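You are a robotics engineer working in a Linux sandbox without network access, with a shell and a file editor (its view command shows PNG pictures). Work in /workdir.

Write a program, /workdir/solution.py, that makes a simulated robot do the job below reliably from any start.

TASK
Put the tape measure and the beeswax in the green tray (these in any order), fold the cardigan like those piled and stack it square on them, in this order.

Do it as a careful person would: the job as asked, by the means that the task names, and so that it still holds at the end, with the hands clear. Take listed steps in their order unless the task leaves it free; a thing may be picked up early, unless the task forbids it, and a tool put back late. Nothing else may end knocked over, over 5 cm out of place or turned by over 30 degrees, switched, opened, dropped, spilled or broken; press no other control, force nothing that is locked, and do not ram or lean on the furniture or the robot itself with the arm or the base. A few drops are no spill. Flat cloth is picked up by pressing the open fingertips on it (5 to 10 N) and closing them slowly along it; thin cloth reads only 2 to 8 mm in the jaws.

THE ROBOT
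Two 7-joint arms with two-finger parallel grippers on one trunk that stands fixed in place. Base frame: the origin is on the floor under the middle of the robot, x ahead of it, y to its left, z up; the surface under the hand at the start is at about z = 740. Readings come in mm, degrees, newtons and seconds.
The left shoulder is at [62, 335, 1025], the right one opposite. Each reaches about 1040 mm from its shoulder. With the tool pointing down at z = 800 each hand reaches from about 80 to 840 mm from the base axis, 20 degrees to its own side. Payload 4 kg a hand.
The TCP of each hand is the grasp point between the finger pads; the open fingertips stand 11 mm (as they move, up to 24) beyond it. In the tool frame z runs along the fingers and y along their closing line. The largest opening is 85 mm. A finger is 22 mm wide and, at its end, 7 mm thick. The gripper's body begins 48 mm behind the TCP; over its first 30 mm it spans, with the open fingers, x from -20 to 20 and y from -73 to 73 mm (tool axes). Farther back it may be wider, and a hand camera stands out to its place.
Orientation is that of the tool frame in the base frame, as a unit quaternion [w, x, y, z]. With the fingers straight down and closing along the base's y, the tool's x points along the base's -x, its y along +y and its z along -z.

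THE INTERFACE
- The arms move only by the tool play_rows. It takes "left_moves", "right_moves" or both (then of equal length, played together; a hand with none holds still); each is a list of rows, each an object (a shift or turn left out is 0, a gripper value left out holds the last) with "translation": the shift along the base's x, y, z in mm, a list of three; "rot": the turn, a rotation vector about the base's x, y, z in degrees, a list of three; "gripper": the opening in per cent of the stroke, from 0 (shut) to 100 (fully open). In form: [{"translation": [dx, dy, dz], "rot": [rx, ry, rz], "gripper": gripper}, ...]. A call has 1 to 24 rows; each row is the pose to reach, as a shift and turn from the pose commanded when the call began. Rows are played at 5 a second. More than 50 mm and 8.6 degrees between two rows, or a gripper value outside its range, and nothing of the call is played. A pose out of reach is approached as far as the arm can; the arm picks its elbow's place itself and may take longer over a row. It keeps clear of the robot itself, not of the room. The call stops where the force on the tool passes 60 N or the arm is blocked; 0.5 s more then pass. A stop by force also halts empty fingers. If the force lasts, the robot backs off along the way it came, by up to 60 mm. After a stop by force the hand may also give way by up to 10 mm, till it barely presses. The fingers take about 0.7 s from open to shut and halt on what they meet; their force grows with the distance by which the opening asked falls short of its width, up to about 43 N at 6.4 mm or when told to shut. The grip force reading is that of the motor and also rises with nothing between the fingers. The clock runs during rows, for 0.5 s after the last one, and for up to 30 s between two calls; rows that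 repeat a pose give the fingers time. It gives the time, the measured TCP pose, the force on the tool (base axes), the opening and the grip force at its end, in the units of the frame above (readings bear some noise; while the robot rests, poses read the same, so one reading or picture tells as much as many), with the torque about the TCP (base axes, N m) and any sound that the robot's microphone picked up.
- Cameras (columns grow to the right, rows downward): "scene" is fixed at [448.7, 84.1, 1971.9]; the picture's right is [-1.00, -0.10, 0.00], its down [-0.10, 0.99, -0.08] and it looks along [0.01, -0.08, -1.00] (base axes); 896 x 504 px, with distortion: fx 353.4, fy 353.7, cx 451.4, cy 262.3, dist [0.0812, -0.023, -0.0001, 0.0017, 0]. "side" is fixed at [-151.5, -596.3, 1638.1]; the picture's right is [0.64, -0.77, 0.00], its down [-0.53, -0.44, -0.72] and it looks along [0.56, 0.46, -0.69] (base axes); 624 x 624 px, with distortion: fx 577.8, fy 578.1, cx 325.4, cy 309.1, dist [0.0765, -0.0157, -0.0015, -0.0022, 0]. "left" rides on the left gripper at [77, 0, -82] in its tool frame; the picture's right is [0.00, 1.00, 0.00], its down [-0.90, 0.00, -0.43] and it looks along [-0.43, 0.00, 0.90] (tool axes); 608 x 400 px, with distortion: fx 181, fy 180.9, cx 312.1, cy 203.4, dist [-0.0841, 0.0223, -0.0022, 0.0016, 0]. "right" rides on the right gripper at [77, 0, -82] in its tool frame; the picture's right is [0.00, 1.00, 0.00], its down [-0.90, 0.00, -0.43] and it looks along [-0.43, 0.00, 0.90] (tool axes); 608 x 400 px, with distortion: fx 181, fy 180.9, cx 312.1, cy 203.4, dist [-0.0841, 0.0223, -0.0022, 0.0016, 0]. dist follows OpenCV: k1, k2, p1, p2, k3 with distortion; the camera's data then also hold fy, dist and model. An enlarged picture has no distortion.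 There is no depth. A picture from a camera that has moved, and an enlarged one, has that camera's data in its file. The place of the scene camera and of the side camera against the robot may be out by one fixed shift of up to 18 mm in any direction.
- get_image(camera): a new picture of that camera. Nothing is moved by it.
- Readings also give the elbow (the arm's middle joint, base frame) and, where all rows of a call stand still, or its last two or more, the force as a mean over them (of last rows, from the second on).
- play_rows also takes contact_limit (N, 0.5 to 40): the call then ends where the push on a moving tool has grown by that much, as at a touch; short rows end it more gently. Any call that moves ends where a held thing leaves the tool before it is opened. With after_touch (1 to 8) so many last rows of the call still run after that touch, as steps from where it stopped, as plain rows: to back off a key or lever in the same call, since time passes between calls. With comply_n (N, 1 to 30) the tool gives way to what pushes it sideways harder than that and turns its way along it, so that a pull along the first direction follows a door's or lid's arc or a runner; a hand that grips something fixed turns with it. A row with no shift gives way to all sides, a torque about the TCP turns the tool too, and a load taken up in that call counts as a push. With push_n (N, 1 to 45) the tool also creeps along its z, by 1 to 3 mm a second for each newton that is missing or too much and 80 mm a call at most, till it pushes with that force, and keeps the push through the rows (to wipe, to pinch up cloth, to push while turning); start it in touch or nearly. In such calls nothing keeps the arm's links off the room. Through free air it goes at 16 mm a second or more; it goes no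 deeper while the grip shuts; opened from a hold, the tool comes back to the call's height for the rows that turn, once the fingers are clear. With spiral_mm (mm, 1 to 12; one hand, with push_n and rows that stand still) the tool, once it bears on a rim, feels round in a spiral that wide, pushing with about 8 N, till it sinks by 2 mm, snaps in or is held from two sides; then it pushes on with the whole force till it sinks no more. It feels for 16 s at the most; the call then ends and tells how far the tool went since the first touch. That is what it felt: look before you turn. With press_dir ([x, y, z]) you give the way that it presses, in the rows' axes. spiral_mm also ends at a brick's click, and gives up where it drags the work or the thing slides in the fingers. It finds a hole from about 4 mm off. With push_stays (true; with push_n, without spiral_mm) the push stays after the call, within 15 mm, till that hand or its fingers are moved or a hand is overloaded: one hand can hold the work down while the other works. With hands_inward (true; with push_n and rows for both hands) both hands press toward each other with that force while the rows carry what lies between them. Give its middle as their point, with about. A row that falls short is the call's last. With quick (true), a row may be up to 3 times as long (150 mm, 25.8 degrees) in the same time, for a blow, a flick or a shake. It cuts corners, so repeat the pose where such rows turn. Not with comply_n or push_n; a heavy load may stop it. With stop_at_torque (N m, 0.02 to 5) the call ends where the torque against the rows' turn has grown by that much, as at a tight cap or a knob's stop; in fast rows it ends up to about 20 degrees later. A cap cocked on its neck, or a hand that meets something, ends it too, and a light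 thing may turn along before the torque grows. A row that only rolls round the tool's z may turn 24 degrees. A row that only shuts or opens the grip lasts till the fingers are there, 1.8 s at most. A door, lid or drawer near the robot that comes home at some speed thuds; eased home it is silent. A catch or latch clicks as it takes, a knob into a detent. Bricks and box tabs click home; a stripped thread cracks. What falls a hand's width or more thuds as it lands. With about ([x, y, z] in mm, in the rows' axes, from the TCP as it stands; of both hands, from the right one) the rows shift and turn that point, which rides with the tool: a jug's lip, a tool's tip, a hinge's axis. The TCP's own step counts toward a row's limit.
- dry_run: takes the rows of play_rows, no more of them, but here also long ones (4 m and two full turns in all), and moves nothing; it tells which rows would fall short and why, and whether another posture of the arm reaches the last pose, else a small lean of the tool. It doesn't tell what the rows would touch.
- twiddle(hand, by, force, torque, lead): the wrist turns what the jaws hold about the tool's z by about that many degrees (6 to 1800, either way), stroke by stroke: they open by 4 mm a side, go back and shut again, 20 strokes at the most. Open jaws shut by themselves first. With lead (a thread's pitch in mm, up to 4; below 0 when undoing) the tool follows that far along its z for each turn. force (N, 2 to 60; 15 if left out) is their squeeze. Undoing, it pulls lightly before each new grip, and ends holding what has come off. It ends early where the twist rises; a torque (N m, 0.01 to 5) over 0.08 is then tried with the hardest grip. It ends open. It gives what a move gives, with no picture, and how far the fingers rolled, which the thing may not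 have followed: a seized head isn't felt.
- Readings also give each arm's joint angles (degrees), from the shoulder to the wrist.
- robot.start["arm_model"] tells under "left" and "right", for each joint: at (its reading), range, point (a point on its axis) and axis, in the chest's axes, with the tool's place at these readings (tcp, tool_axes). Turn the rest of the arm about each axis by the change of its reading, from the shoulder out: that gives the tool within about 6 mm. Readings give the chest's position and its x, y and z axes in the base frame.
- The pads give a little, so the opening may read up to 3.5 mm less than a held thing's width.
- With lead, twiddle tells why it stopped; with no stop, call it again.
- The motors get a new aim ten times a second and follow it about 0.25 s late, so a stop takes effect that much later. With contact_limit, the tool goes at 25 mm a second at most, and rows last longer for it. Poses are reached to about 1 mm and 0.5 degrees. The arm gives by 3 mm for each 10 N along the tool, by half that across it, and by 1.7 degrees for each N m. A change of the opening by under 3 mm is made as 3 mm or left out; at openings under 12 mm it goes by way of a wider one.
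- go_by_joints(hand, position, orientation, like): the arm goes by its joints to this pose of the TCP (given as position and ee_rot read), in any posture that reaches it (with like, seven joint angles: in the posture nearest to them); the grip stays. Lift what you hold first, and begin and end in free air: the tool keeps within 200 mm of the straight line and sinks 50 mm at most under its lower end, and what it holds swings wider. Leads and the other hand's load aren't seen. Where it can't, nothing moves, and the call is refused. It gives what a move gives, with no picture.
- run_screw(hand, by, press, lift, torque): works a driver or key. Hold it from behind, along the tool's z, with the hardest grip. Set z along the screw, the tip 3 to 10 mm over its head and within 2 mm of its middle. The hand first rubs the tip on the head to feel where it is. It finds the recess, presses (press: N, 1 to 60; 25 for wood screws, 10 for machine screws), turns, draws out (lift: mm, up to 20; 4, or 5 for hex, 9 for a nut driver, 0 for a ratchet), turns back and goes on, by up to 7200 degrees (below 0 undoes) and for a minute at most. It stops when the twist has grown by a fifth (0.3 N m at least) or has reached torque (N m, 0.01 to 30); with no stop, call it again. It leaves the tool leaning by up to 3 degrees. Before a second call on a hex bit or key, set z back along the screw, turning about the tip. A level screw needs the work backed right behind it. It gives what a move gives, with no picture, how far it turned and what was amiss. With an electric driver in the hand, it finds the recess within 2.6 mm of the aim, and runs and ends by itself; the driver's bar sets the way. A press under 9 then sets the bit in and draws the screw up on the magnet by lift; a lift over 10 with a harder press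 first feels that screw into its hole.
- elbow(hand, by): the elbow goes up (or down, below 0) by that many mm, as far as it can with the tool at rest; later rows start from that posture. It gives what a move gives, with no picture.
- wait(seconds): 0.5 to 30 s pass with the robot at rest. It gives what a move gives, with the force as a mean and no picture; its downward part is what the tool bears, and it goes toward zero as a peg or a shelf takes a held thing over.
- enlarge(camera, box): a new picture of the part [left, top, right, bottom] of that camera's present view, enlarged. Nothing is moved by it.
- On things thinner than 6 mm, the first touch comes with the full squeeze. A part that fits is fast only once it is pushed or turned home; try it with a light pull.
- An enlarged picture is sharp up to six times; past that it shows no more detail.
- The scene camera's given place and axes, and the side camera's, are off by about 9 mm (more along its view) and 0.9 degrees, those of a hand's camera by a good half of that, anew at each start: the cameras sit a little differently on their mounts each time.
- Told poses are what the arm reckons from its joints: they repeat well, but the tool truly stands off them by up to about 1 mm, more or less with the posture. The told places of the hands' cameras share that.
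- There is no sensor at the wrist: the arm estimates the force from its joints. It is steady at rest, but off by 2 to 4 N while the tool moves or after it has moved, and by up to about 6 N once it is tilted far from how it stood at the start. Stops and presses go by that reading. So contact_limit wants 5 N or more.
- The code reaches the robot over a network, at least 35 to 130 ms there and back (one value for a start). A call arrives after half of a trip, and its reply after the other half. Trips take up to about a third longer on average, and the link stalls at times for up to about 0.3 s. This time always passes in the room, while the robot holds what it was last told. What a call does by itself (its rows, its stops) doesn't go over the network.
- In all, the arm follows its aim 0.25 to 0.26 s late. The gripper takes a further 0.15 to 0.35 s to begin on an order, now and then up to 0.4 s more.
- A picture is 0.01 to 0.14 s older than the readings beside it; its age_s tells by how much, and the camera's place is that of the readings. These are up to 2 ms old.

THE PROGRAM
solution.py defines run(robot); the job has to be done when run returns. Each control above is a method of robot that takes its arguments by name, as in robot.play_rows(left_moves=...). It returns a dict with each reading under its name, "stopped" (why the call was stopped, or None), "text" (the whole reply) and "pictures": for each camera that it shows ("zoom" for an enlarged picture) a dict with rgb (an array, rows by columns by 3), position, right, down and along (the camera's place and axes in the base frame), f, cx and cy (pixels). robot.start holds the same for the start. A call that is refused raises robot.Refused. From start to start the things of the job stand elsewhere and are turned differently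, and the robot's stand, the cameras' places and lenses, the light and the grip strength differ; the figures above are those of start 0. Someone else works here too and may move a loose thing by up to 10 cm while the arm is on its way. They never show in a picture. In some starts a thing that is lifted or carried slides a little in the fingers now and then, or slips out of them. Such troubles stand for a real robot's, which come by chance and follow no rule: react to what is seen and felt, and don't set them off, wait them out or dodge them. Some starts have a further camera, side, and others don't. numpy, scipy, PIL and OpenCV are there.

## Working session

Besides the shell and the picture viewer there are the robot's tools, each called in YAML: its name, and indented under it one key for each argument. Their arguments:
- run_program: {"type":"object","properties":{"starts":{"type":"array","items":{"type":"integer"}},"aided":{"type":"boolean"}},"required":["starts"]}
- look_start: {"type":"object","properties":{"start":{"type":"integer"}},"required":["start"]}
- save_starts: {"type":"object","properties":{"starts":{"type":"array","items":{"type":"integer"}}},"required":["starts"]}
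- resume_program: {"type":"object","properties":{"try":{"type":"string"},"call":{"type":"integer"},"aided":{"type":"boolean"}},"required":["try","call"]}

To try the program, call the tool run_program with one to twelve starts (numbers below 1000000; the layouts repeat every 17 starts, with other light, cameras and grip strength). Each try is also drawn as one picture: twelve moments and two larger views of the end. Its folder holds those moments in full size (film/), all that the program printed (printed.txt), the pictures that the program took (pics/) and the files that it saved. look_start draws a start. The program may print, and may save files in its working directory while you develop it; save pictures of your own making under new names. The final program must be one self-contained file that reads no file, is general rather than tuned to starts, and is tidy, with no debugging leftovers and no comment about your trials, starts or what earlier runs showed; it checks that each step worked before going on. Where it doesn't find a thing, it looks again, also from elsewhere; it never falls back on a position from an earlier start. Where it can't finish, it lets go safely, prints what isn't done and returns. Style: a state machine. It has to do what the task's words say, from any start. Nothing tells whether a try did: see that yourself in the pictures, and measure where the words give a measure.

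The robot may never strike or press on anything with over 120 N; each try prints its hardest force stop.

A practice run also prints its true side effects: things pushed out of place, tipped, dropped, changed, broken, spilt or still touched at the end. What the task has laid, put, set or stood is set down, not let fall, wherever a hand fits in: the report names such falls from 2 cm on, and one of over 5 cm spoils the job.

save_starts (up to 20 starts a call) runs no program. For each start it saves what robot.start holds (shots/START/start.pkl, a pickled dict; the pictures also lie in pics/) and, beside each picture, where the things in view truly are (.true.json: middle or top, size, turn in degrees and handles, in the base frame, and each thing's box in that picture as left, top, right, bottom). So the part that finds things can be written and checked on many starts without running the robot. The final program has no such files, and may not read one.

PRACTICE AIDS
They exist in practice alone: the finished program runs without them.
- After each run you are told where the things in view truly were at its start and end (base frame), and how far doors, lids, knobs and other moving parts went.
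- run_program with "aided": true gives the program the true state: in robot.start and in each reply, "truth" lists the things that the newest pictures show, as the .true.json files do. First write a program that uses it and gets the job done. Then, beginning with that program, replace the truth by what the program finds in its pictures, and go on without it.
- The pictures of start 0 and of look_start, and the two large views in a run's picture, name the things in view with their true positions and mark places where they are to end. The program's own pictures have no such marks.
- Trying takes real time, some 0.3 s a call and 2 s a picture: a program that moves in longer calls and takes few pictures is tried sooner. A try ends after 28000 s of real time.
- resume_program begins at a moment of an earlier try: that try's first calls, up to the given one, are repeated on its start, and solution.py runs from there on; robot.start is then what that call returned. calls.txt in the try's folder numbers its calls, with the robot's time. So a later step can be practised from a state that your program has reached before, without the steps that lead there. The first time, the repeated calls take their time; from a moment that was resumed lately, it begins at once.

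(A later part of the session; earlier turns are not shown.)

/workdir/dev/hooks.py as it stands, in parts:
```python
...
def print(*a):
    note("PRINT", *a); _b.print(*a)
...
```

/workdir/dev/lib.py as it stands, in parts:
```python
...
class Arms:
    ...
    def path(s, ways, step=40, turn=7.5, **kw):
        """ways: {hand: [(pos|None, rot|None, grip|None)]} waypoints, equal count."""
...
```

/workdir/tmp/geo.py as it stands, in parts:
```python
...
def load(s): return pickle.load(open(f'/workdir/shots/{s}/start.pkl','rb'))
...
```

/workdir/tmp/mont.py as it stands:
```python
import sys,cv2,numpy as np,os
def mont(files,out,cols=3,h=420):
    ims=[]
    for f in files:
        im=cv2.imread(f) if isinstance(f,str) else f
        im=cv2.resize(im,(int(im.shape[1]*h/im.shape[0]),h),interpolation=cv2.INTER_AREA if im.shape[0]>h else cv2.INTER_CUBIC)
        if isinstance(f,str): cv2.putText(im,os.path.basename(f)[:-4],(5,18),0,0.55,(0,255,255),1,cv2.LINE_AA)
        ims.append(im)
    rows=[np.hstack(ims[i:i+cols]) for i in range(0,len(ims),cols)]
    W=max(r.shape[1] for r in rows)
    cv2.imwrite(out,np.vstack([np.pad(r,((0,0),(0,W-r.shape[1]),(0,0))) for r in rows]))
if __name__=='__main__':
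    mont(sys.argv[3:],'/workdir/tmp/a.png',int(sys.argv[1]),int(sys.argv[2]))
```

```bash
cd /workdir && cat build.py && cat dev/hooks.py && cat tmp/hem.py tmp/end.py tmp/chk.py && ls runs | tail -30
```

```text
"""build.py [final] [stop=a,b] [from=TRY:STATE[:N],...] [extra=file,...]"""
import sys,glob,ast,re
opt=dict(a.split('=',1) if '=' in a else (a,1) for a in sys.argv[1:])
src=''.join(open(f).read().rstrip('\n')+'\n\n\n' for f in sorted(glob.glob('/workdir/src/*.py'))).rstrip('\n')+'\n'
if 'final' not in opt:
    res=[]
    for spec in opt['from'].split(',') if 'from' in opt else []:
        t,s,*n=spec.split(':'); n=int(n[0]) if n else 0
        L=[l for l in open(f'/workdir/runs/{t}/states.txt') if l.split("'")[1]==s][n].strip()
        T=[l for l in open(f'/workdir/runs/{t}/log.txt') if l.startswith(f'STATE {s} ')][n].split()[5]
        res.append(f'({T}, {t!r}, {L})'); print(t,'resume at call',L.split(',')[0][1:],'t',T)
    states=[m for m in re.findall(r'return (?:self\.\w+ if [^\n]* else )?self\.(\w+)\n',src)+re.findall(r'return self\.(\w+) if',src)+["survey","turn_over"]]
    src+=f"\nSTATES={sorted(set(states))!r}\nSTOP_AT={opt.get('stop','').split(',')!r}\nRESUMES=[{', '.join(res)}]\n"
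    if 'extra' in opt: src+=''.join(open(f'/workdir/dev/{f}.py').read() for f in opt['extra'].split(','))
    src+=open('/workdir/dev/hooks.py').read()
compile(src,'solution.py','exec'); open('/workdir/solution.py','w').write(src)


# ================================================================ development hooks
import time as _time, pickle as _pickle, functools as _ft, builtins as _b, traceback as _tb, base64 as _b64
np.set_printoptions(precision=1, suppress=True, linewidth=200)
_log = open("log.txt", "w"); _t0 = _time.time(); _J = {"n": 0, "calls": 0, "views": []}
def note(*a):
    _log.write(" ".join(("%.1f" % x if isinstance(x, float) else str(x)) for x in a) + "\n"); _log.flush()
def print(*a):
    note("PRINT", *a); _b.print(*a)
def _draw(v):
    im = np.clip(v.rgb[:, :, ::-1] * (190 / np.percentile(v.rgb[v.seen], 85)), 0, 255).astype(np.uint8).copy(); im[~v.seen] //= 2
    return im
_shoot = Eyes.shoot
def _shoot2(self, hand, place, z, radius=300):
    v = _shoot(self, hand, place, z, radius)
    _J["n"] += 1; name = "v%02d_%s" % (_J["n"], _J.get("state", ""))
    note("  view", name, hand, np.array(place, float), z)
    _pickle.dump(dict(pic={k: x for k, x in v.camera.picture.items()}, opening=v.camera.opening, mount=self.mounts[hand], z=z, place=np.array(place, float), radius=radius, edge=self.edge), open(name + ".pkl", "wb"))
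    return v
Eyes.shoot = _shoot2
_play = Arms._play
def _play2(self, rows, **o):
    try:
        return _play(self, rows, **o)
    finally:
        L = self.reading
        note("    play t=%.1f n=%d" % (L["t"], len(next(iter(rows.values())))), *o.items(), L["stopped"] or "", *["| %s %s miss %.0f F%s w%.1f gf%.0f" % (h[0], self.tip(h).round(), np.linalg.norm(self.tip(h) - rows[h][-1].tip), np.round(L[h + "_wrist_force"]), L[h + "_gripper_width"], L[h + "_grip_force"]) for h in rows])
        if not L["stopped"] and "push_n" not in o and any(np.linalg.norm(self.tip(h) - rows[h][-1].tip) > 12 for h in rows):
            note("      TEXT", [l for l in L["text"].split("\n") if "joint" in l or "elbow" in l or not l.startswith(("left_", "right_", "chest", "t:"))])
Arms._play = _play2
class _Count:
    def __init__(s, r): s._r = r
    def __getattr__(s, k):
        f = getattr(s._r, k)
        if k in ("start", "Refused"): return f
        def g(**kw):
            _J["calls"] += 1; return f(**kw)
        return g
def _flat(x):
    if isinstance(x, Frame): return ("F", x.origin.tolist(), float(x.heading))
    if isinstance(x, np.ndarray): return ("A", x.tolist())
    if isinstance(x, np.floating): return float(x)
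    if isinstance(x, tuple): return ("T", [_flat(y) for y in x])
    if isinstance(x, dict): return ("D", {k: _flat(y) for k, y in x.items()})
    return x
def _unflat(x):
    if isinstance(x, tuple) and x[0] == "F": return Frame(x[1], x[2])
    if isinstance(x, tuple) and x[0] == "A": return np.array(x[1])
    if isinstance(x, tuple) and x[0] == "T": return tuple(_unflat(y) for y in x[1])
    if isinstance(x, tuple) and x[0] == "D": return {k: _unflat(y) for k, y in x[1].items()}
    return x
def _wrap(name):
    f = getattr(Job, name)
    @_ft.wraps(f)
    def g(self):
        _J["state"] = name
        mem = {k: _flat(v) for k, v in self.__dict__.items() if k not in ("robot", "arms", "eyes", "loose", "tries")}
        mem["_mounts"] = {h: m.tolist() for h, m in self.eyes.mounts.items()}; mem["_edge"] = float(self.eyes.edge)
        open("states.txt", "a").write(repr((_J["calls"], name, mem)) + "\n")
        note("STATE", name, "call", _J["calls"], "t", self.arms.reading["t"], "real %.0f" % (_time.time() - _t0))
        if name in STOP_AT: return None
        r = f(self)
        if name == "survey": note("  mounts", self.eyes.mounts, "edge", self.eyes.edge, "middle", self.middle, "pile", self.pile)
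        if name == "put_away": note("  tray", self.tray.origin, self.tray.heading)
        return r
    setattr(Job, name, g)
for _n in STATES:
    if callable(getattr(Job, _n, None)): _wrap(_n)
def _zoom(robot, cam, P, half):
    c = robot.start["pictures"].get(cam) or robot.get_image(camera=cam)["pictures"][cam]
    d = np.array(P, float) - c["position"]; z = d @ c["along"]
    u, v = c["cx"] + c["f"] * (d @ c["right"]) / z, c["cy"] + c["f"] * (d @ c["down"]) / z
    k = c["f"] * half / z; H, W = c["rgb"].shape[:2]
    return robot.enlarge(camera=cam, box=[int(max(0, u - k)), int(max(0, v - k)), int(min(W, u + k)), int(min(H, v + k))])
def _finish(job, robot):
    if not job.folded: return
    P = at(job.frame.origin, 805)
    job.arms.move({"left": [Way(at(P, 900) + [-230, 20, 0], leaning(X, 50) * upright(180))]})
    r = robot.get_image(camera="left")
    for t in r.get("truth", []):
        if "cardigan" in t["name"]: note("TRUTH", t)
    _pickle.dump(r["pictures"]["left"], open("end_left.pkl", "wb"))
    job.arms.stand_by()
    r = _zoom(robot, "side", P, 150); cv2.imwrite("end_side.png", r["pictures"]["zoom"]["rgb"][:, :, ::-1])

def run(robot):
    job = Job(_Count(robot)); _J["job"] = job
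    state = "survey"
    if RESUMES and robot.start["t"] > 1:
        _, _J["try"], (_J["calls"], state, mem) = min(RESUMES, key=lambda r: abs(r[0] - robot.start["t"]))
        note("RESUMED", _J["try"], robot.start["t"])
        job.eyes.mounts = {h: np.array(m) for h, m in mem.pop("_mounts").items()}; job.eyes.edge = mem.pop("_edge")
        if state != "put_away": job.loose = []
        for k, v in mem.items(): setattr(job, k, _unflat(v))
    try:
        job.work(getattr(job, state))
    except Exception:
        note(_tb.format_exc()); raise
    try: _finish(job, robot)
    except Exception: note(_tb.format_exc())
    note("END call", _J["calls"], "t", job.arms.reading["t"], "real %.0f" % (_time.time() - _t0))
exec(open('/workdir/tmp/vw.py').read().split("if __name__")[0])
import re
ims=[]; H=225
for d in sorted(x for a in sys.argv[1:] for x in glob.glob(f'/workdir/runs/{a}*')):
    t=d.split('/')[-1]; L=open(d+'/log.txt').read().split('\n'); st=''
    for i,l in enumerate(L):
        if l.startswith('  view'): n,st=l.split()[1][1:].split('_',1)
        if 'push_n' in l and st=='stack':
            P=np.array([[float(x) for x in m.split()] for k in (i-1,i) for m in re.findall(r'\| [lr] \[([^\]]*)\]',L[k])])
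            v=getview(t+'/',n,750,125,250/H); v.name=t[4:]+' '+' '.join(re.findall(r'w(\d+\.\d)',l)); im=draw(v,lines=False)
            for k,p in enumerate(P):
                a,b=(v.grid[-1,-1]-p[:2])/v.cell; cv2.circle(im,(int(b),int(a)),3,(255,0,0) if k<len(P)/2 else (0,0,255),1)
            ims.append(im)
            for k in (1,2):
                try: v=getview(t+'/',int(n)+k,None,125,250/H,P[2:].mean(0)-[55,0,0]); v.name=''; ims.append(draw(v,lines=False))
                except Exception: ims.append(im*0)
            fs=sorted(glob.glob(f'{d}/v*_check_stack.pkl'))
            if fs: v=getview(t+'/',fs[0].split('/')[-1][1:3],None,125,250/H); v.name=''; ims.append(draw(v,lines=False))
            else: ims.append(im*0)
            break
mont(ims,'/workdir/tmp/a.png',8,H)
"""end.py TRY... : final views"""
exec(open('/workdir/tmp/vw.py').read().split("if __name__")[0])
import os
ims=[]; H=300
for t in sys.argv[1:]:
  for d in sorted(glob.glob(f'/workdir/runs/{t}*')):
    t=d.split('/')[-1]
    def one(pat,k,r,z=None):
        fs=sorted(glob.glob(f'{d}/v*_{pat}.pkl'))
        if not fs: return np.zeros((H,H,3),np.uint8)
        v=getview(t+'/',fs[max(-len(fs),min(k,len(fs)-1))].split('/')[-1][1:3],z,r,2*r/H); v.name=t; return draw(v,lines=False)
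    ims+=[one('fold_sides',0,240),one('fold_in_half',0,210),one('stack',3,140) if len(glob.glob(f'{d}/v*_check_stack.pkl'))==0 else one('[0-9]*',0,1) if 0 else one('stack',3,140),one('check_stack',0,140,812)]
    if os.path.exists(d+'/end_side.png'):
        p=pickle.load(open(d+'/end_left.pkl','rb'))['rgb'][:,:,::-1]
        ims+=[cv2.resize(cv2.imread(d+'/end_side.png'),(H,H),interpolation=cv2.INTER_AREA),cv2.resize(np.ascontiguousarray(p[30:230,212:412]),(H,H))]
    else: ims+=[np.zeros((H,H,3),np.uint8)]*2
mont(ims,'/workdir/tmp/b.png',6,H)
exec(open('/workdir/tmp/vw.py').read().split("if __name__")[0])
import ast,re
for d in sorted(x for a in sys.argv[1:] for x in glob.glob(f'/workdir/runs/{a}_*')):
    t=d.split('/')[-1]; fs=sorted(glob.glob(f'{d}/v*_check_stack.pkl')); log=open(d+'/log.txt').read()
    pr=re.findall(r'PRINT (.*)',log); E=re.findall(r'STATE fold_in_half[^E]*EDGES (.*)',log)
    print(t[4:],'|',E[-1] if E else '', '|', pr if pr else '', 'TB' if 'Traceback' in log else '')
    if not fs: continue
    mem=[ast.literal_eval(l)[2] for l in open(d+'/states.txt') if "'check_stack'" in l[:30]][-1]
    goal=Frame(mem['goal'][1],mem['goal'][2]); v=getview(t+'/',fs[-1].split('/')[-1][1:3])
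    try:
        u,w=goal.local(v.cloth(goal.origin,12)); s='size %.0fx%.0f miss %.0f %.0f buttons %s'%(np.ptp(u),np.ptp(w),u.max()+u.min(),w.max()+w.min(),np.array(goal.local(v.buttons())).T.round().astype(int).tolist())
    except Trouble: s='-'
    T=[ast.literal_eval(x) for x in re.findall(r'TRUTH (.*)',log)]
    if len(T)>1:
        g=[x for x in T if 'neck' in x][0]; p=max((x for x in T if 'size' in x),key=lambda x:x['centre'][2]); f=Frame(p['centre'],wrap(p['yaw'],90))
        cu,cv=f.local(np.array(g['corners'])); s+=' | true u %s v %s neck %s top %d'%(np.sort(cu).round().astype(int).tolist(),np.sort(cv).round().astype(int).tolist(),np.array(f.local(g['neck'])).round().astype(int).tolist(),g['top_z'])
    print('     ',s)
023_start5
023_start7
024_start0
025_start0
025_start11
025_start12
025_start13
025_start14
025_start15
025_start16
025_start21
025_start23
025_start27
025_start3
025_start8
026_start3
027_start1
028_start1
029_start0
029_start11
029_start12
029_start13
029_start16
029_start19
029_start21
029_start22
029_start24
029_start27
029_start3
029_start8
```

```bash
cd /workdir && python3 tmp/end.py 029; python3 tmp/hem.py 029; ls runs/029_start0
```

```text
calls.txt
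end_left.pkl
end_side.png
film
film.png
log.txt
pics
printed.txt
solution.py
states.txt
v01_survey.pkl
v02_survey.pkl
v03_survey.pkl
v04_survey.pkl
v05_survey.pkl
v06_survey.pkl
v07_survey.pkl
v08_survey.pkl
v09_survey.pkl
v10_survey.pkl
v11_survey.pkl
v12_put_away.pkl
v13_put_away.pkl
v14_put_away.pkl
v15_put_away.pkl
v16_put_away.pkl
v17_put_away.pkl
v18_put_away.pkl
v19_put_away.pkl
v20_put_away.pkl
v21_put_away.pkl
v22_put_away.pkl
v23_put_away.pkl
v24_put_away.pkl
v25_turn_over.pkl
v26_turn_over.pkl
v27_turn_over.pkl
v28_check_lay.pkl
v29_check_lay.pkl
v30_fold_sides.pkl
v31_fold_sides.pkl
v32_held.pkl
v33_fold_sides.pkl
v34_fold_sides.pkl
v35_fold_sides.pkl
v36_held.pkl
v37_fold_sides.pkl
v38_fold_in_half.pkl
v39_fold_in_half.pkl
v40_stack.pkl
v41_stack.pkl
v42_stack.pkl
v43_stack.pkl
v44_stack.pkl
v45_stack.pkl
v46_check_stack.pkl
v47_put_away.pkl
v48_put_away.pkl
v49_put_away.pkl
v50_put_away.pkl
```

View /workdir/tmp/a.png

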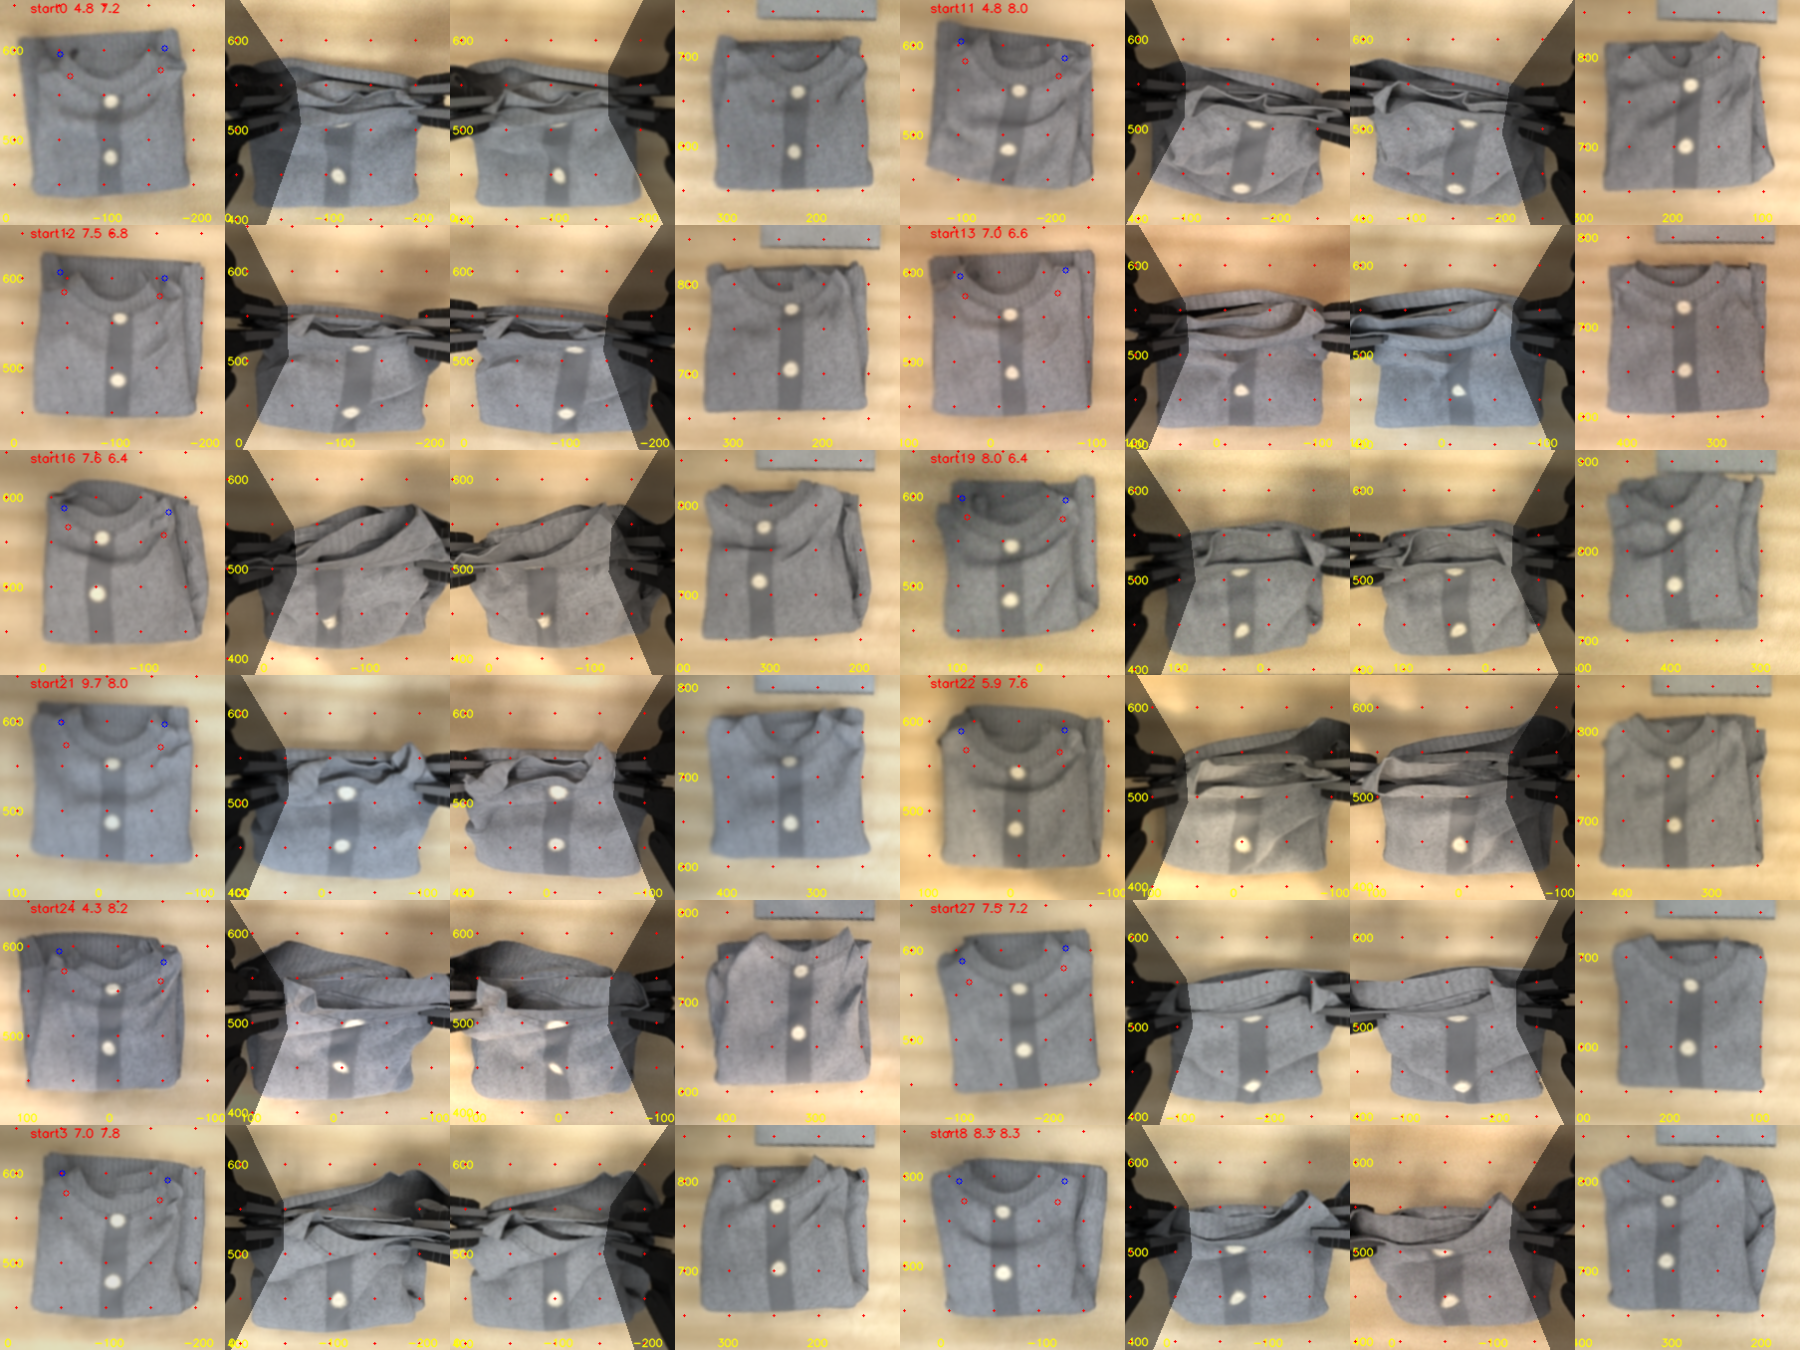

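```bash
cd /workdir && python3 -c "
import cv2
b=cv2.imread('tmp/b.png'); print(b.shape)
cv2.imwrite('tmp/b1.png',b[:1200]); cv2.imwrite('tmp/b2.png',b[1200:2400]); cv2.imwrite('tmp/b3.png',b[2400:])"
```

```text
(3600, 1800, 3)
```

View /workdir/tmp/b1.png

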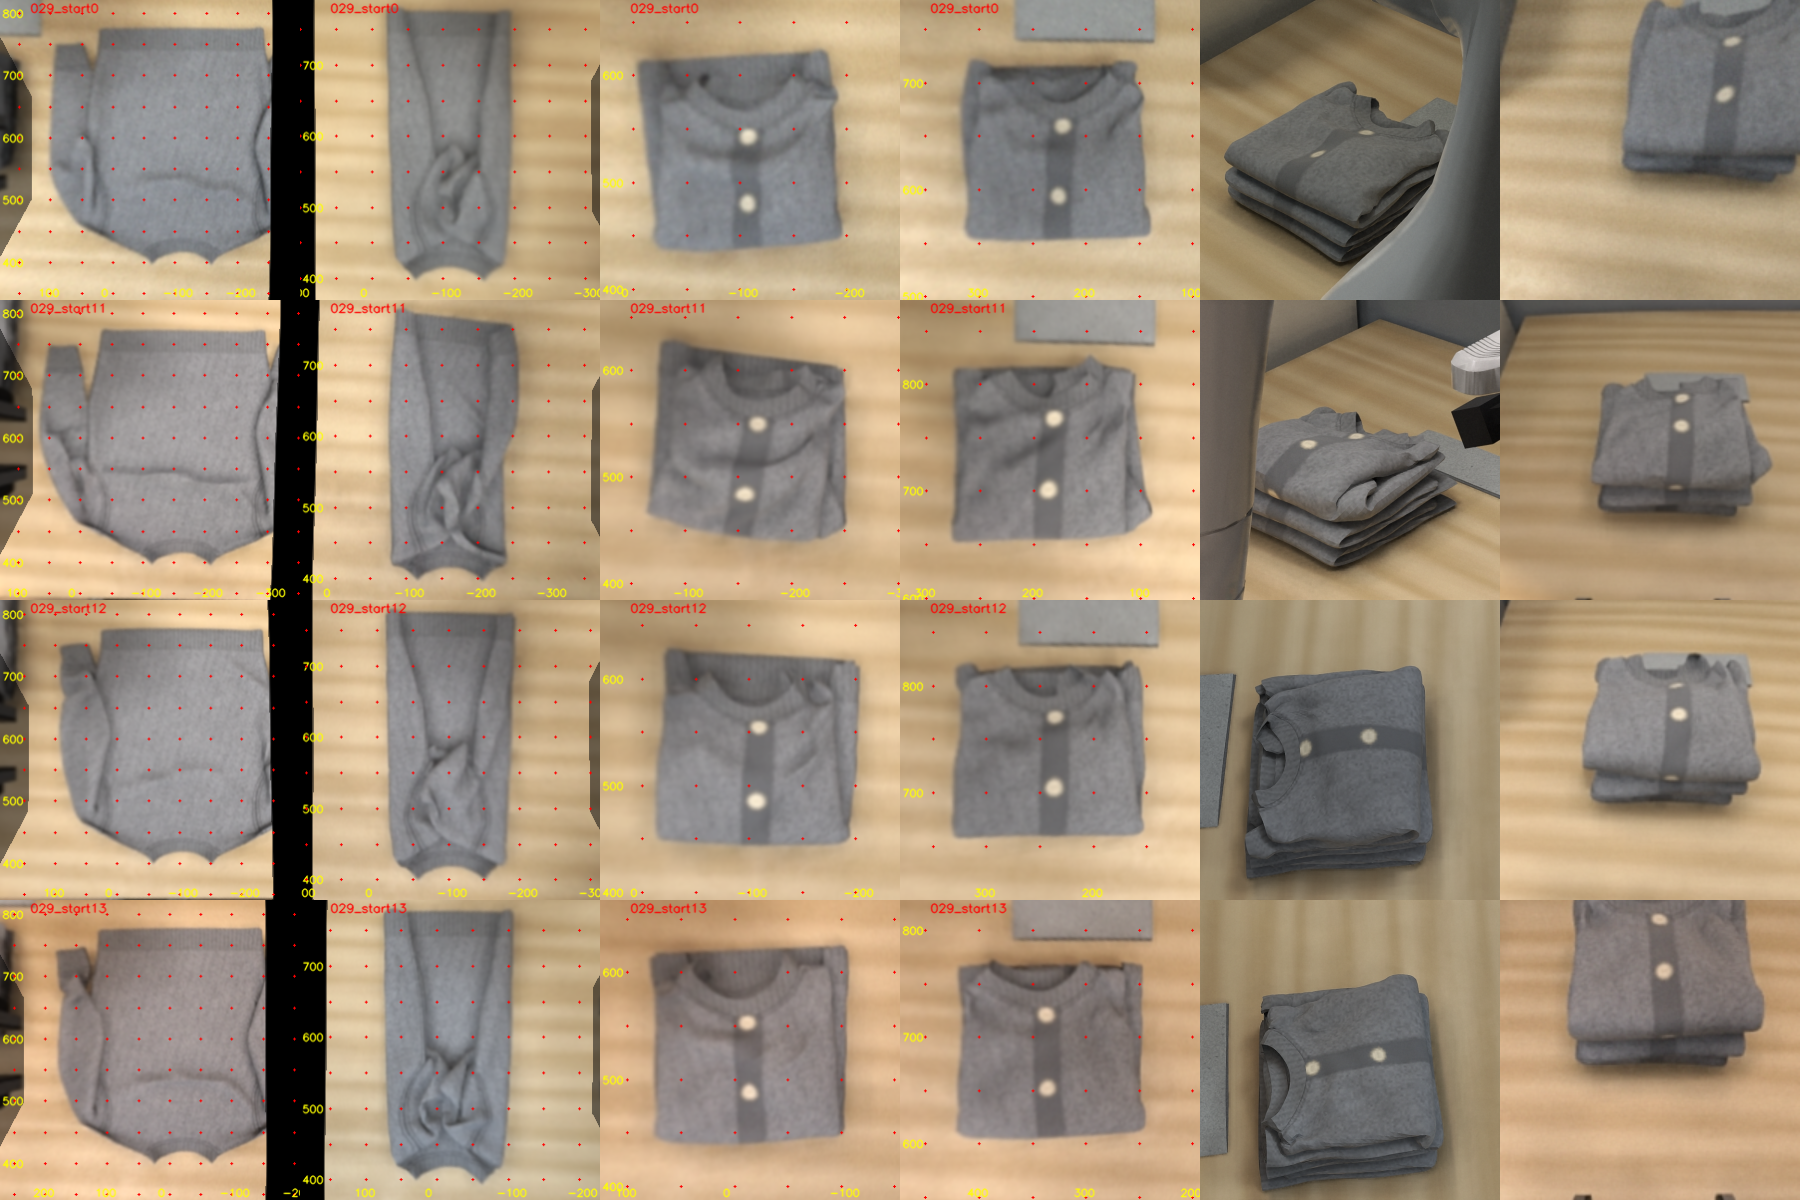

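View /workdir/tmp/b2.png

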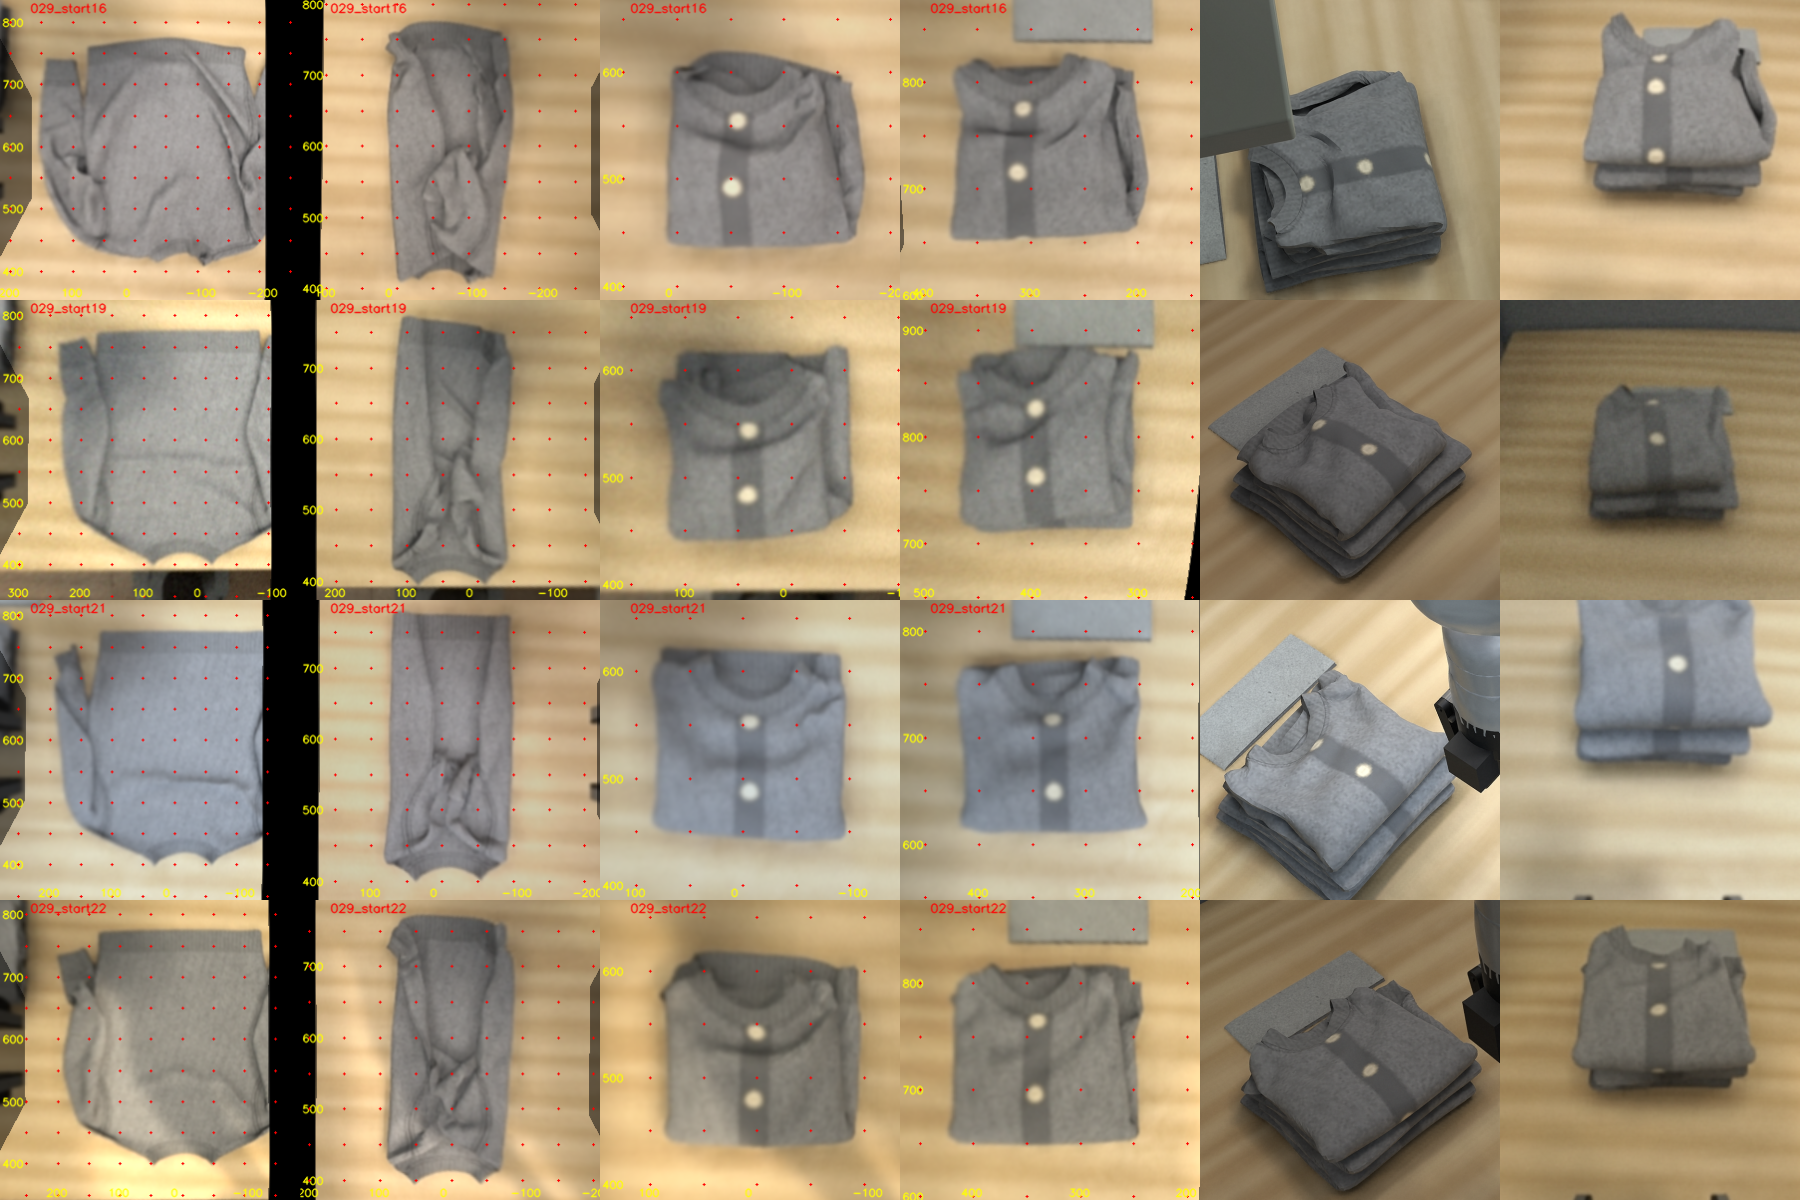

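View /workdir/tmp/b3.png

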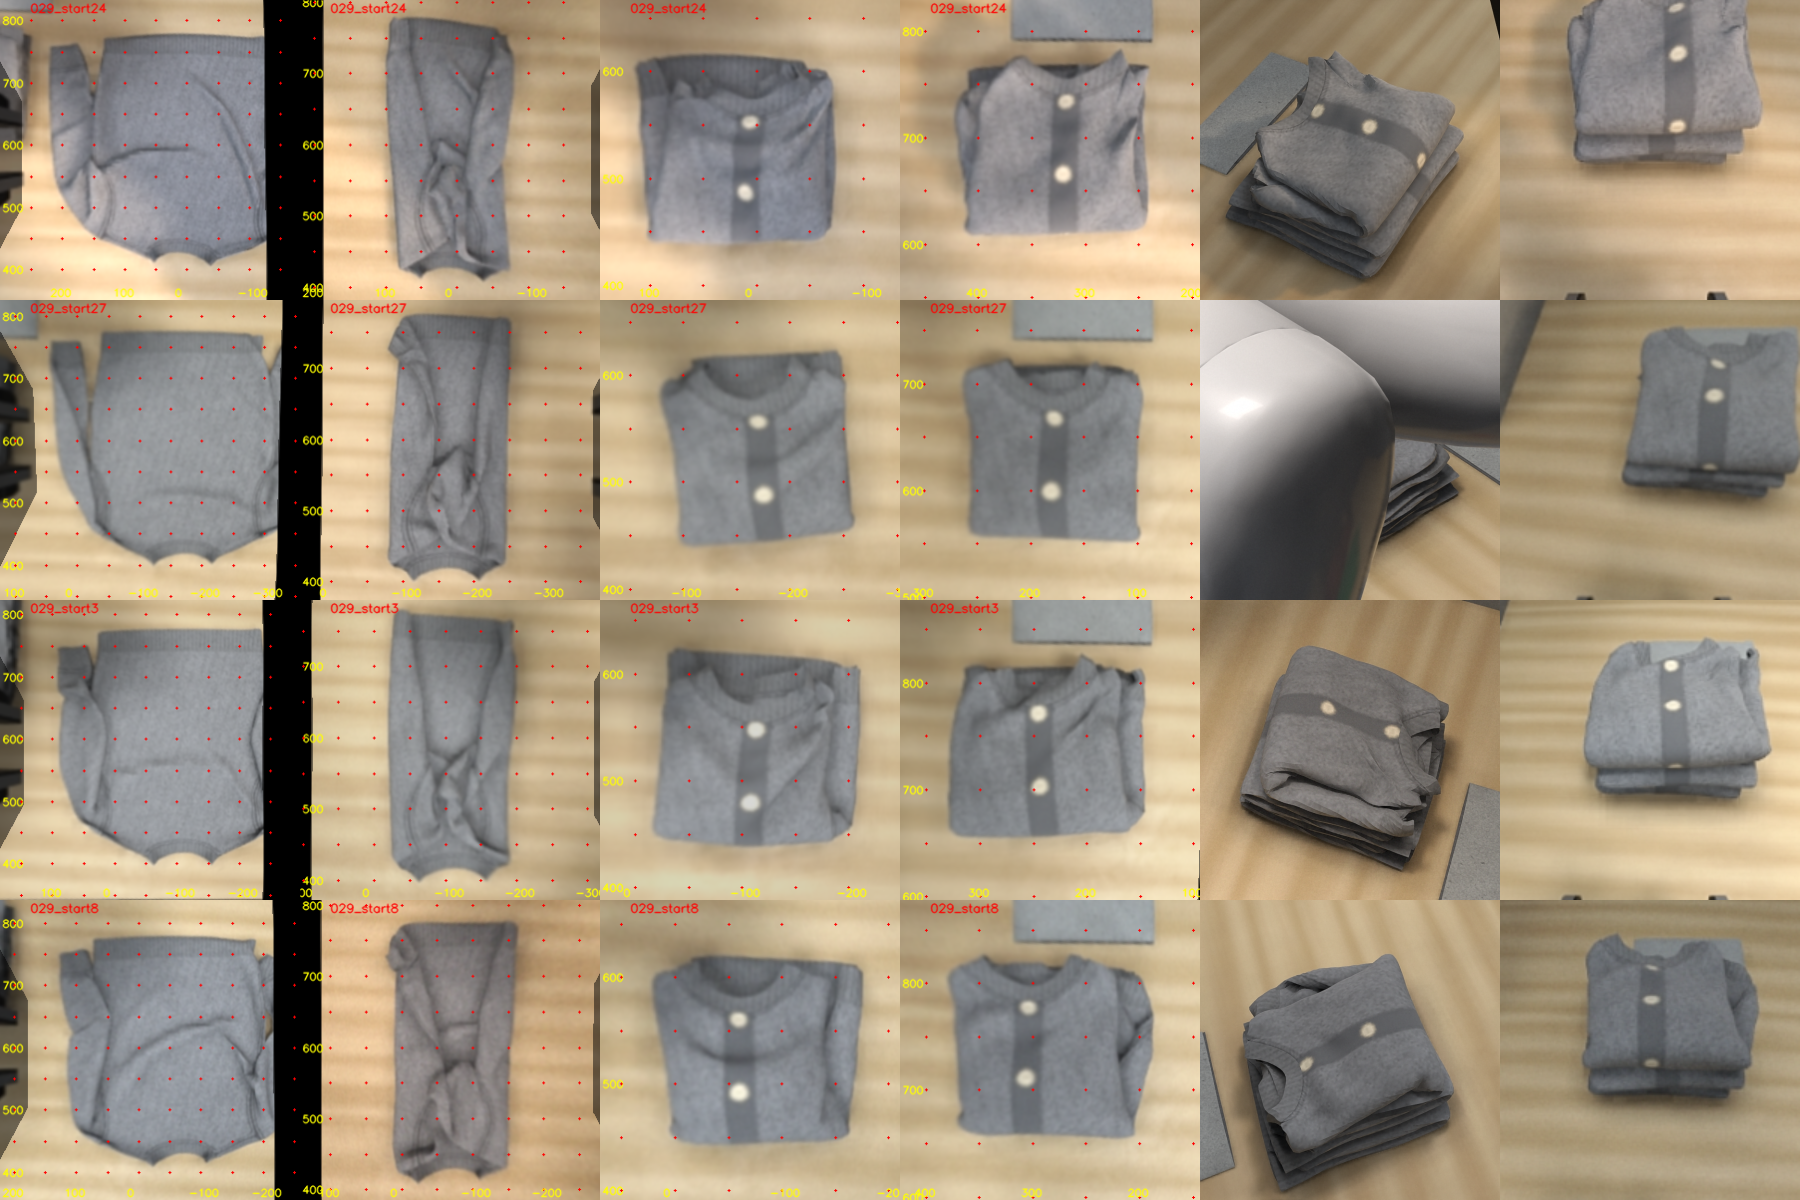

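```bash
cd /workdir && grep TRUTH runs/029_start13/log.txt runs/029_start8/log.txt; python3 - <<'E'
import json
for s in (0,3):
    d=json.load(open(f'shots/{s}/pics/000_scene.true.json')) if __import__('os').path.exists(f'shots/{s}/pics/000_scene.true.json') else None
    print(json.dumps(d)[:3000])
E
ls shots shots/0 shots/0/pics; cat tmp/vw.py; cat dev/probe.py
```

```text
runs/029_start13/log.txt:TRUTH {'name': 'grey cardigan', 'centre': [680.0, 335.0, 807.0], 'corners': [[611.0, 420.0, 803.0], [614.0, 247.0, 810.0], [769.0, 245.0, 796.0], [770.0, 423.0, 801.0]], 'top_z': 831.0, 'own_corners': [[719.0, 370.0, 810.0], [728.0, 326.0, 808.0], [729.0, 330.0, 797.0], [733.0, 353.0, 802.0]], 'lies_open': 0.21, 'neck': [763.0, 342.0, 806.0]}
runs/029_start13/log.txt:TRUTH {'name': 'folded cardigan', 'centre': [690.0, 334.0, 778.0], 'size': [184.0, 183.0, 26.0], 'yaw': -89.0, 'tilt': 0, 'foot_top_z': [766.0, 791.0]}
runs/029_start13/log.txt:TRUTH {'name': 'folded cardigan', 'centre': [696.0, 342.0, 753.0], 'size': [184.0, 183.0, 26.0], 'yaw': -91.0, 'tilt': 0, 'foot_top_z': [739.0, 767.0]}
runs/029_start8/log.txt:TRUTH {'name': 'grey cardigan', 'centre': [728.0, 296.0, 809.0], 'corners': [[666.0, 373.0, 800.0], [658.0, 205.0, 810.0], [810.0, 195.0, 792.0], [811.0, 378.0, 808.0]], 'top_z': 837.0, 'own_corners': [[770.0, 325.0, 813.0], [726.0, 290.0, 819.0], [781.0, 281.0, 809.0], [795.0, 327.0, 803.0]], 'lies_open': 0.21, 'neck': [810.0, 304.0, 799.0]}
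runs/029_start8/log.txt:TRUTH {'name': 'folded cardigan', 'centre': [740.0, 284.0, 778.0], 'size': [184.0, 183.0, 26.0], 'yaw': -89.0, 'tilt': 0, 'foot_top_z': [766.0, 791.0]}
runs/029_start8/log.txt:TRUTH {'name': 'folded cardigan', 'centre': [746.0, 292.0, 753.0], 'size': [184.0, 183.0, 26.0], 'yaw': -91.0, 'tilt': 0, 'foot_top_z': [739.0, 767.0]}
{"time_s": 0.0, "things": [{"name": "tape measure", "centre": [284.0, -422.0, 751.0], "size": [52.0, 52.0, 22.0], "yaw": 179.0, "tilt": 0, "foot_top_z": [740.0, 761.0], "box": [502, 153, 520, 169]}, {"name": "green tray", "top": [611.0, -452.0, 745.0], "size": [98.0, 148.0], "yaw": 8.0}, {"name": "beeswax", "centre": [345.0, -347.0, 750.0], "size": [38.0, 44.0, 20.0], "yaw": 96.0, "tilt": 0, "foot_top_z": [740.0, 760.0], "box": [484, 174, 497, 186]}, {"name": "grey cardigan", "centre": [474.0, -90.0, 742.0], "corners": [[357.0, 259.0, 742.0], [389.0, -448.0, 742.0], [570.0, -333.0, 741.0], [547.0, 160.0, 741.0]], "top_z": 750.0, "own_corners": [[357.0, 258.0, 746.0], [389.0, -447.0, 746.0], [623.0, -248.0, 741.0], [608.0, 80.0, 741.0]], "lies_open": 1.0, "neck": [657.0, -82.0, 742.0], "box": [389, 145, 502, 361]}, {"name": "folded cardigan", "centre": [640.0, 234.0, 778.0], "size": [184.0, 183.0, 26.0], "yaw": -89.0, "tilt": 0, "foot_top_z": [766.0, 791.0], "box": [358, 308, 416, 367]}, {"name": "folded cardigan", "centre": [646.0, 242.0, 753.0], "size": [184.0, 183.0, 26.0], "yaw": -91.0, "tilt": 0, "foot_top_z": [739.0, 767.0], "box": [357, 340, 407, 368]}, {"name": "green tray", "centre": [611.0, -452.0, 752.0], "size": [110.0, 160.0, 25.0], "yaw": 8.0, "tilt": 0, "foot_top_z": [740.0, 765.0], "box": [403, 118, 435, 166]}]}
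{"time_s": 0.0, "things": [{"name": "tape measure", "centre": [438.0, -428.0, 751.0], "size": [52.0, 52.0, 22.0], "yaw": -63.0, "tilt": 0, "foot_top_z": [740.0, 761.0], "box": [473, 131, 490, 149]}, {"name": "green tray", "top": [734.0, -451.0, 745.0], "size": [98.0, 148.0], "yaw": -16.0}, {"name": "beeswax", "centre": [446.0, -312.0, 750.0], "size": [38.0, 44.0, 20.0], "yaw": 94.0, "tilt": 0, "foot_top_z": [740.0, 760.0], "box": [468, 165, 482, 179]}, {"name": "grey cardigan", "centre": [574.0, -90.0, 742.0], "corners": [[463.0, 261.0, 742.0], [483.0, -447.0, 742.0], [666.0, -335.0, 741.0], [652.0, 159.0, 741.0]], "top_z": 750.0, "own_corners": [[463.0, 260.0, 746.0], [483.0, -446.0, 746.0], [720.0, -250.0, 741.0], [711.0, 78.0, 741.0]], "lies_open": 1.0, "neck": [757.0, -85.0, 742.0], "box": [359, 126, 467, 370]}, {"name": "green tray", "centre": [734.0, -451.0, 752.0], "size": [110.0, 160.0, 25.0], "yaw": -16.0, "tilt": 0, "foot_top_z": [740.0, 765.0], "box": [365, 100, 415, 152]}]}
shots:
0
1
10
11
12
13
14
15
16
17
18
19
2
20
21
22
23
24
25
26
27
28
29
3
30
31
32
33
4
5
6
7
8
9

shots/0:
pics
start.pkl

shots/0/pics:
000_left.json
000_left.png
000_left.true.json
000_right.json
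000_right.png
000_right.true.json
000_scene.json
000_scene.png
000_scene.true.json
000_side.json
000_side.png
000_side.true.json
"""vw.py out cols h TRY:n,n,n ... : draws saved views"""
import sys,glob,pickle; sys.path.insert(0,'/workdir/tmp')
from mont import mont
for f in sorted(glob.glob('/workdir/src/*.py')): exec(open(f).read())
np.set_printoptions(precision=1,suppress=True,linewidth=200)
def getview(t,n,z=None,radius=None,cell=1.5,place=None):
    f=glob.glob(f'/workdir/runs/{t}/v{int(n):02d}_*.pkl')[0]; d=pickle.load(open(f,'rb'))
    v=View(Camera(d['pic'],d['opening'],d['mount']),z or d['z'],d['place'] if place is None else place,radius or d['radius'],d['edge'],cell); v.name=f.split('/')[-2]+' '+f.split('/')[-1][:-4]
    return v
def draw(v,marks=(),lines=True):
    im=np.clip(v.rgb[:,:,::-1]*(200/np.percentile(v.rgb[v.seen],85)),0,255).astype(np.uint8).copy(); im[~v.seen]//=2
    if lines:
      for n,c in (('grey',(255,0,0)),('orange',(0,0,255)),('yellow',(255,0,255)),('green',(255,255,0))):
        for b in v.blobs(n): cv2.drawContours(im,cv2.findContours(b.astype(np.uint8),cv2.RETR_LIST,cv2.CHAIN_APPROX_NONE)[0],-1,c,1)
      for p in list(v.buttons())+list(marks):
        i,j=(np.array(p)[:2]-v.grid[0,0])/v.cell; cv2.circle(im,(int(j+.5),int(i+.5)),6,(0,0,255),1)
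    im=np.ascontiguousarray(im[::-1,::-1]); x1,y1=v.grid[-1,-1]; x0,y0=v.grid[0,0]
    for x in range(int(np.ceil(x0/50))*50,int(x1),50):
        r=int((x1-x)/v.cell)
        if x%100==0: cv2.putText(im,str(x),(2,r+4),0,0.35,(0,255,255),1,cv2.LINE_AA)
        for y in range(int(np.ceil(y0/50))*50,int(y1),50): cv2.circle(im,(int((y1-y)/v.cell),r),1,(0,0,255),-1)
    for y in range(int(np.ceil(y0/100))*100,int(y1),100): cv2.putText(im,str(y),(int((y1-y)/v.cell)-12,im.shape[0]-4),0,0.35,(0,255,255),1,cv2.LINE_AA)
    cv2.putText(im,v.name,(30,12),0,0.4,(0,0,255),1,cv2.LINE_AA)
    return im
if __name__=='__main__':
    o=dict(a.split('=') for a in sys.argv[1:] if '=' in a); ims=[]
    for a in sys.argv[1:]:
        if '=' in a: continue
        t,ns=a.split(':')
        if not ns[0].isdigit() and ns[0]!='-': ns=[f.split('/')[-1][1:3] for f in sorted(glob.glob(f'/workdir/runs/{t}/v*_{ns}*.pkl'))]
        else: ns=ns.split(',')
        for n in ns:
            if int(n)<0: n=sorted(glob.glob(f'/workdir/runs/{t}/v*.pkl'))[int(n)].split('/')[-1][1:3]
            r=float(o['r']) if 'r' in o else None; h=int(o.get('h',400))
            v=getview(t+'/.',n,float(o['z']) if 'z' in o else None,r) if 0 else None
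            d=pickle.load(open(glob.glob(f'/workdir/runs/{t}/v{int(n):02d}_*.pkl')[0],'rb')); rr=r or d['radius']
            v=View(Camera(d['pic'],d['opening'],d['mount']),float(o.get('z',d['z'])),d['place'],rr,d['edge'],2*rr/h); v.name=f'{t} {n}'
            ims.append(draw(v,lines=o.get('lines','1')=='1'))
    mont(ims,'/workdir/tmp/a.png',int(o.get('c',4)),int(o.get('h',400)))

_fold_over = fold_over
def fold_over(arms, hand, place, target, yaws, height, opening, leave, further=lambda: 0):
    f = _J["job"].frame
    if f: note("  FOLD", hand, np.array(f.local(place)), np.array(f.local(target)), "frame", f.origin)
    def more():
        st = _J["state"]; _J["state"] = "held"
        m = further(); _J["state"] = st
        if m: note("  FURTHER", float(m))
        return m
    _fold_over(arms, hand, place, target, yaws, height, opening, leave, more)
_outline = Job.outline
def _outline2(self, hand, aside):
    u, v = _outline(self, hand, aside)
    note("  EDGES L", *[int(v[abs(u - t) < 5].max(initial=0)) for t in range(30, 340, 50)], "R", *[int(-v[abs(u - t) < 5].min(initial=0)) for t in range(30, 340, 50)], "len %.0f %.0f" % (u.min(), u.max()))
    return u, v
Job.outline = _outline2
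```

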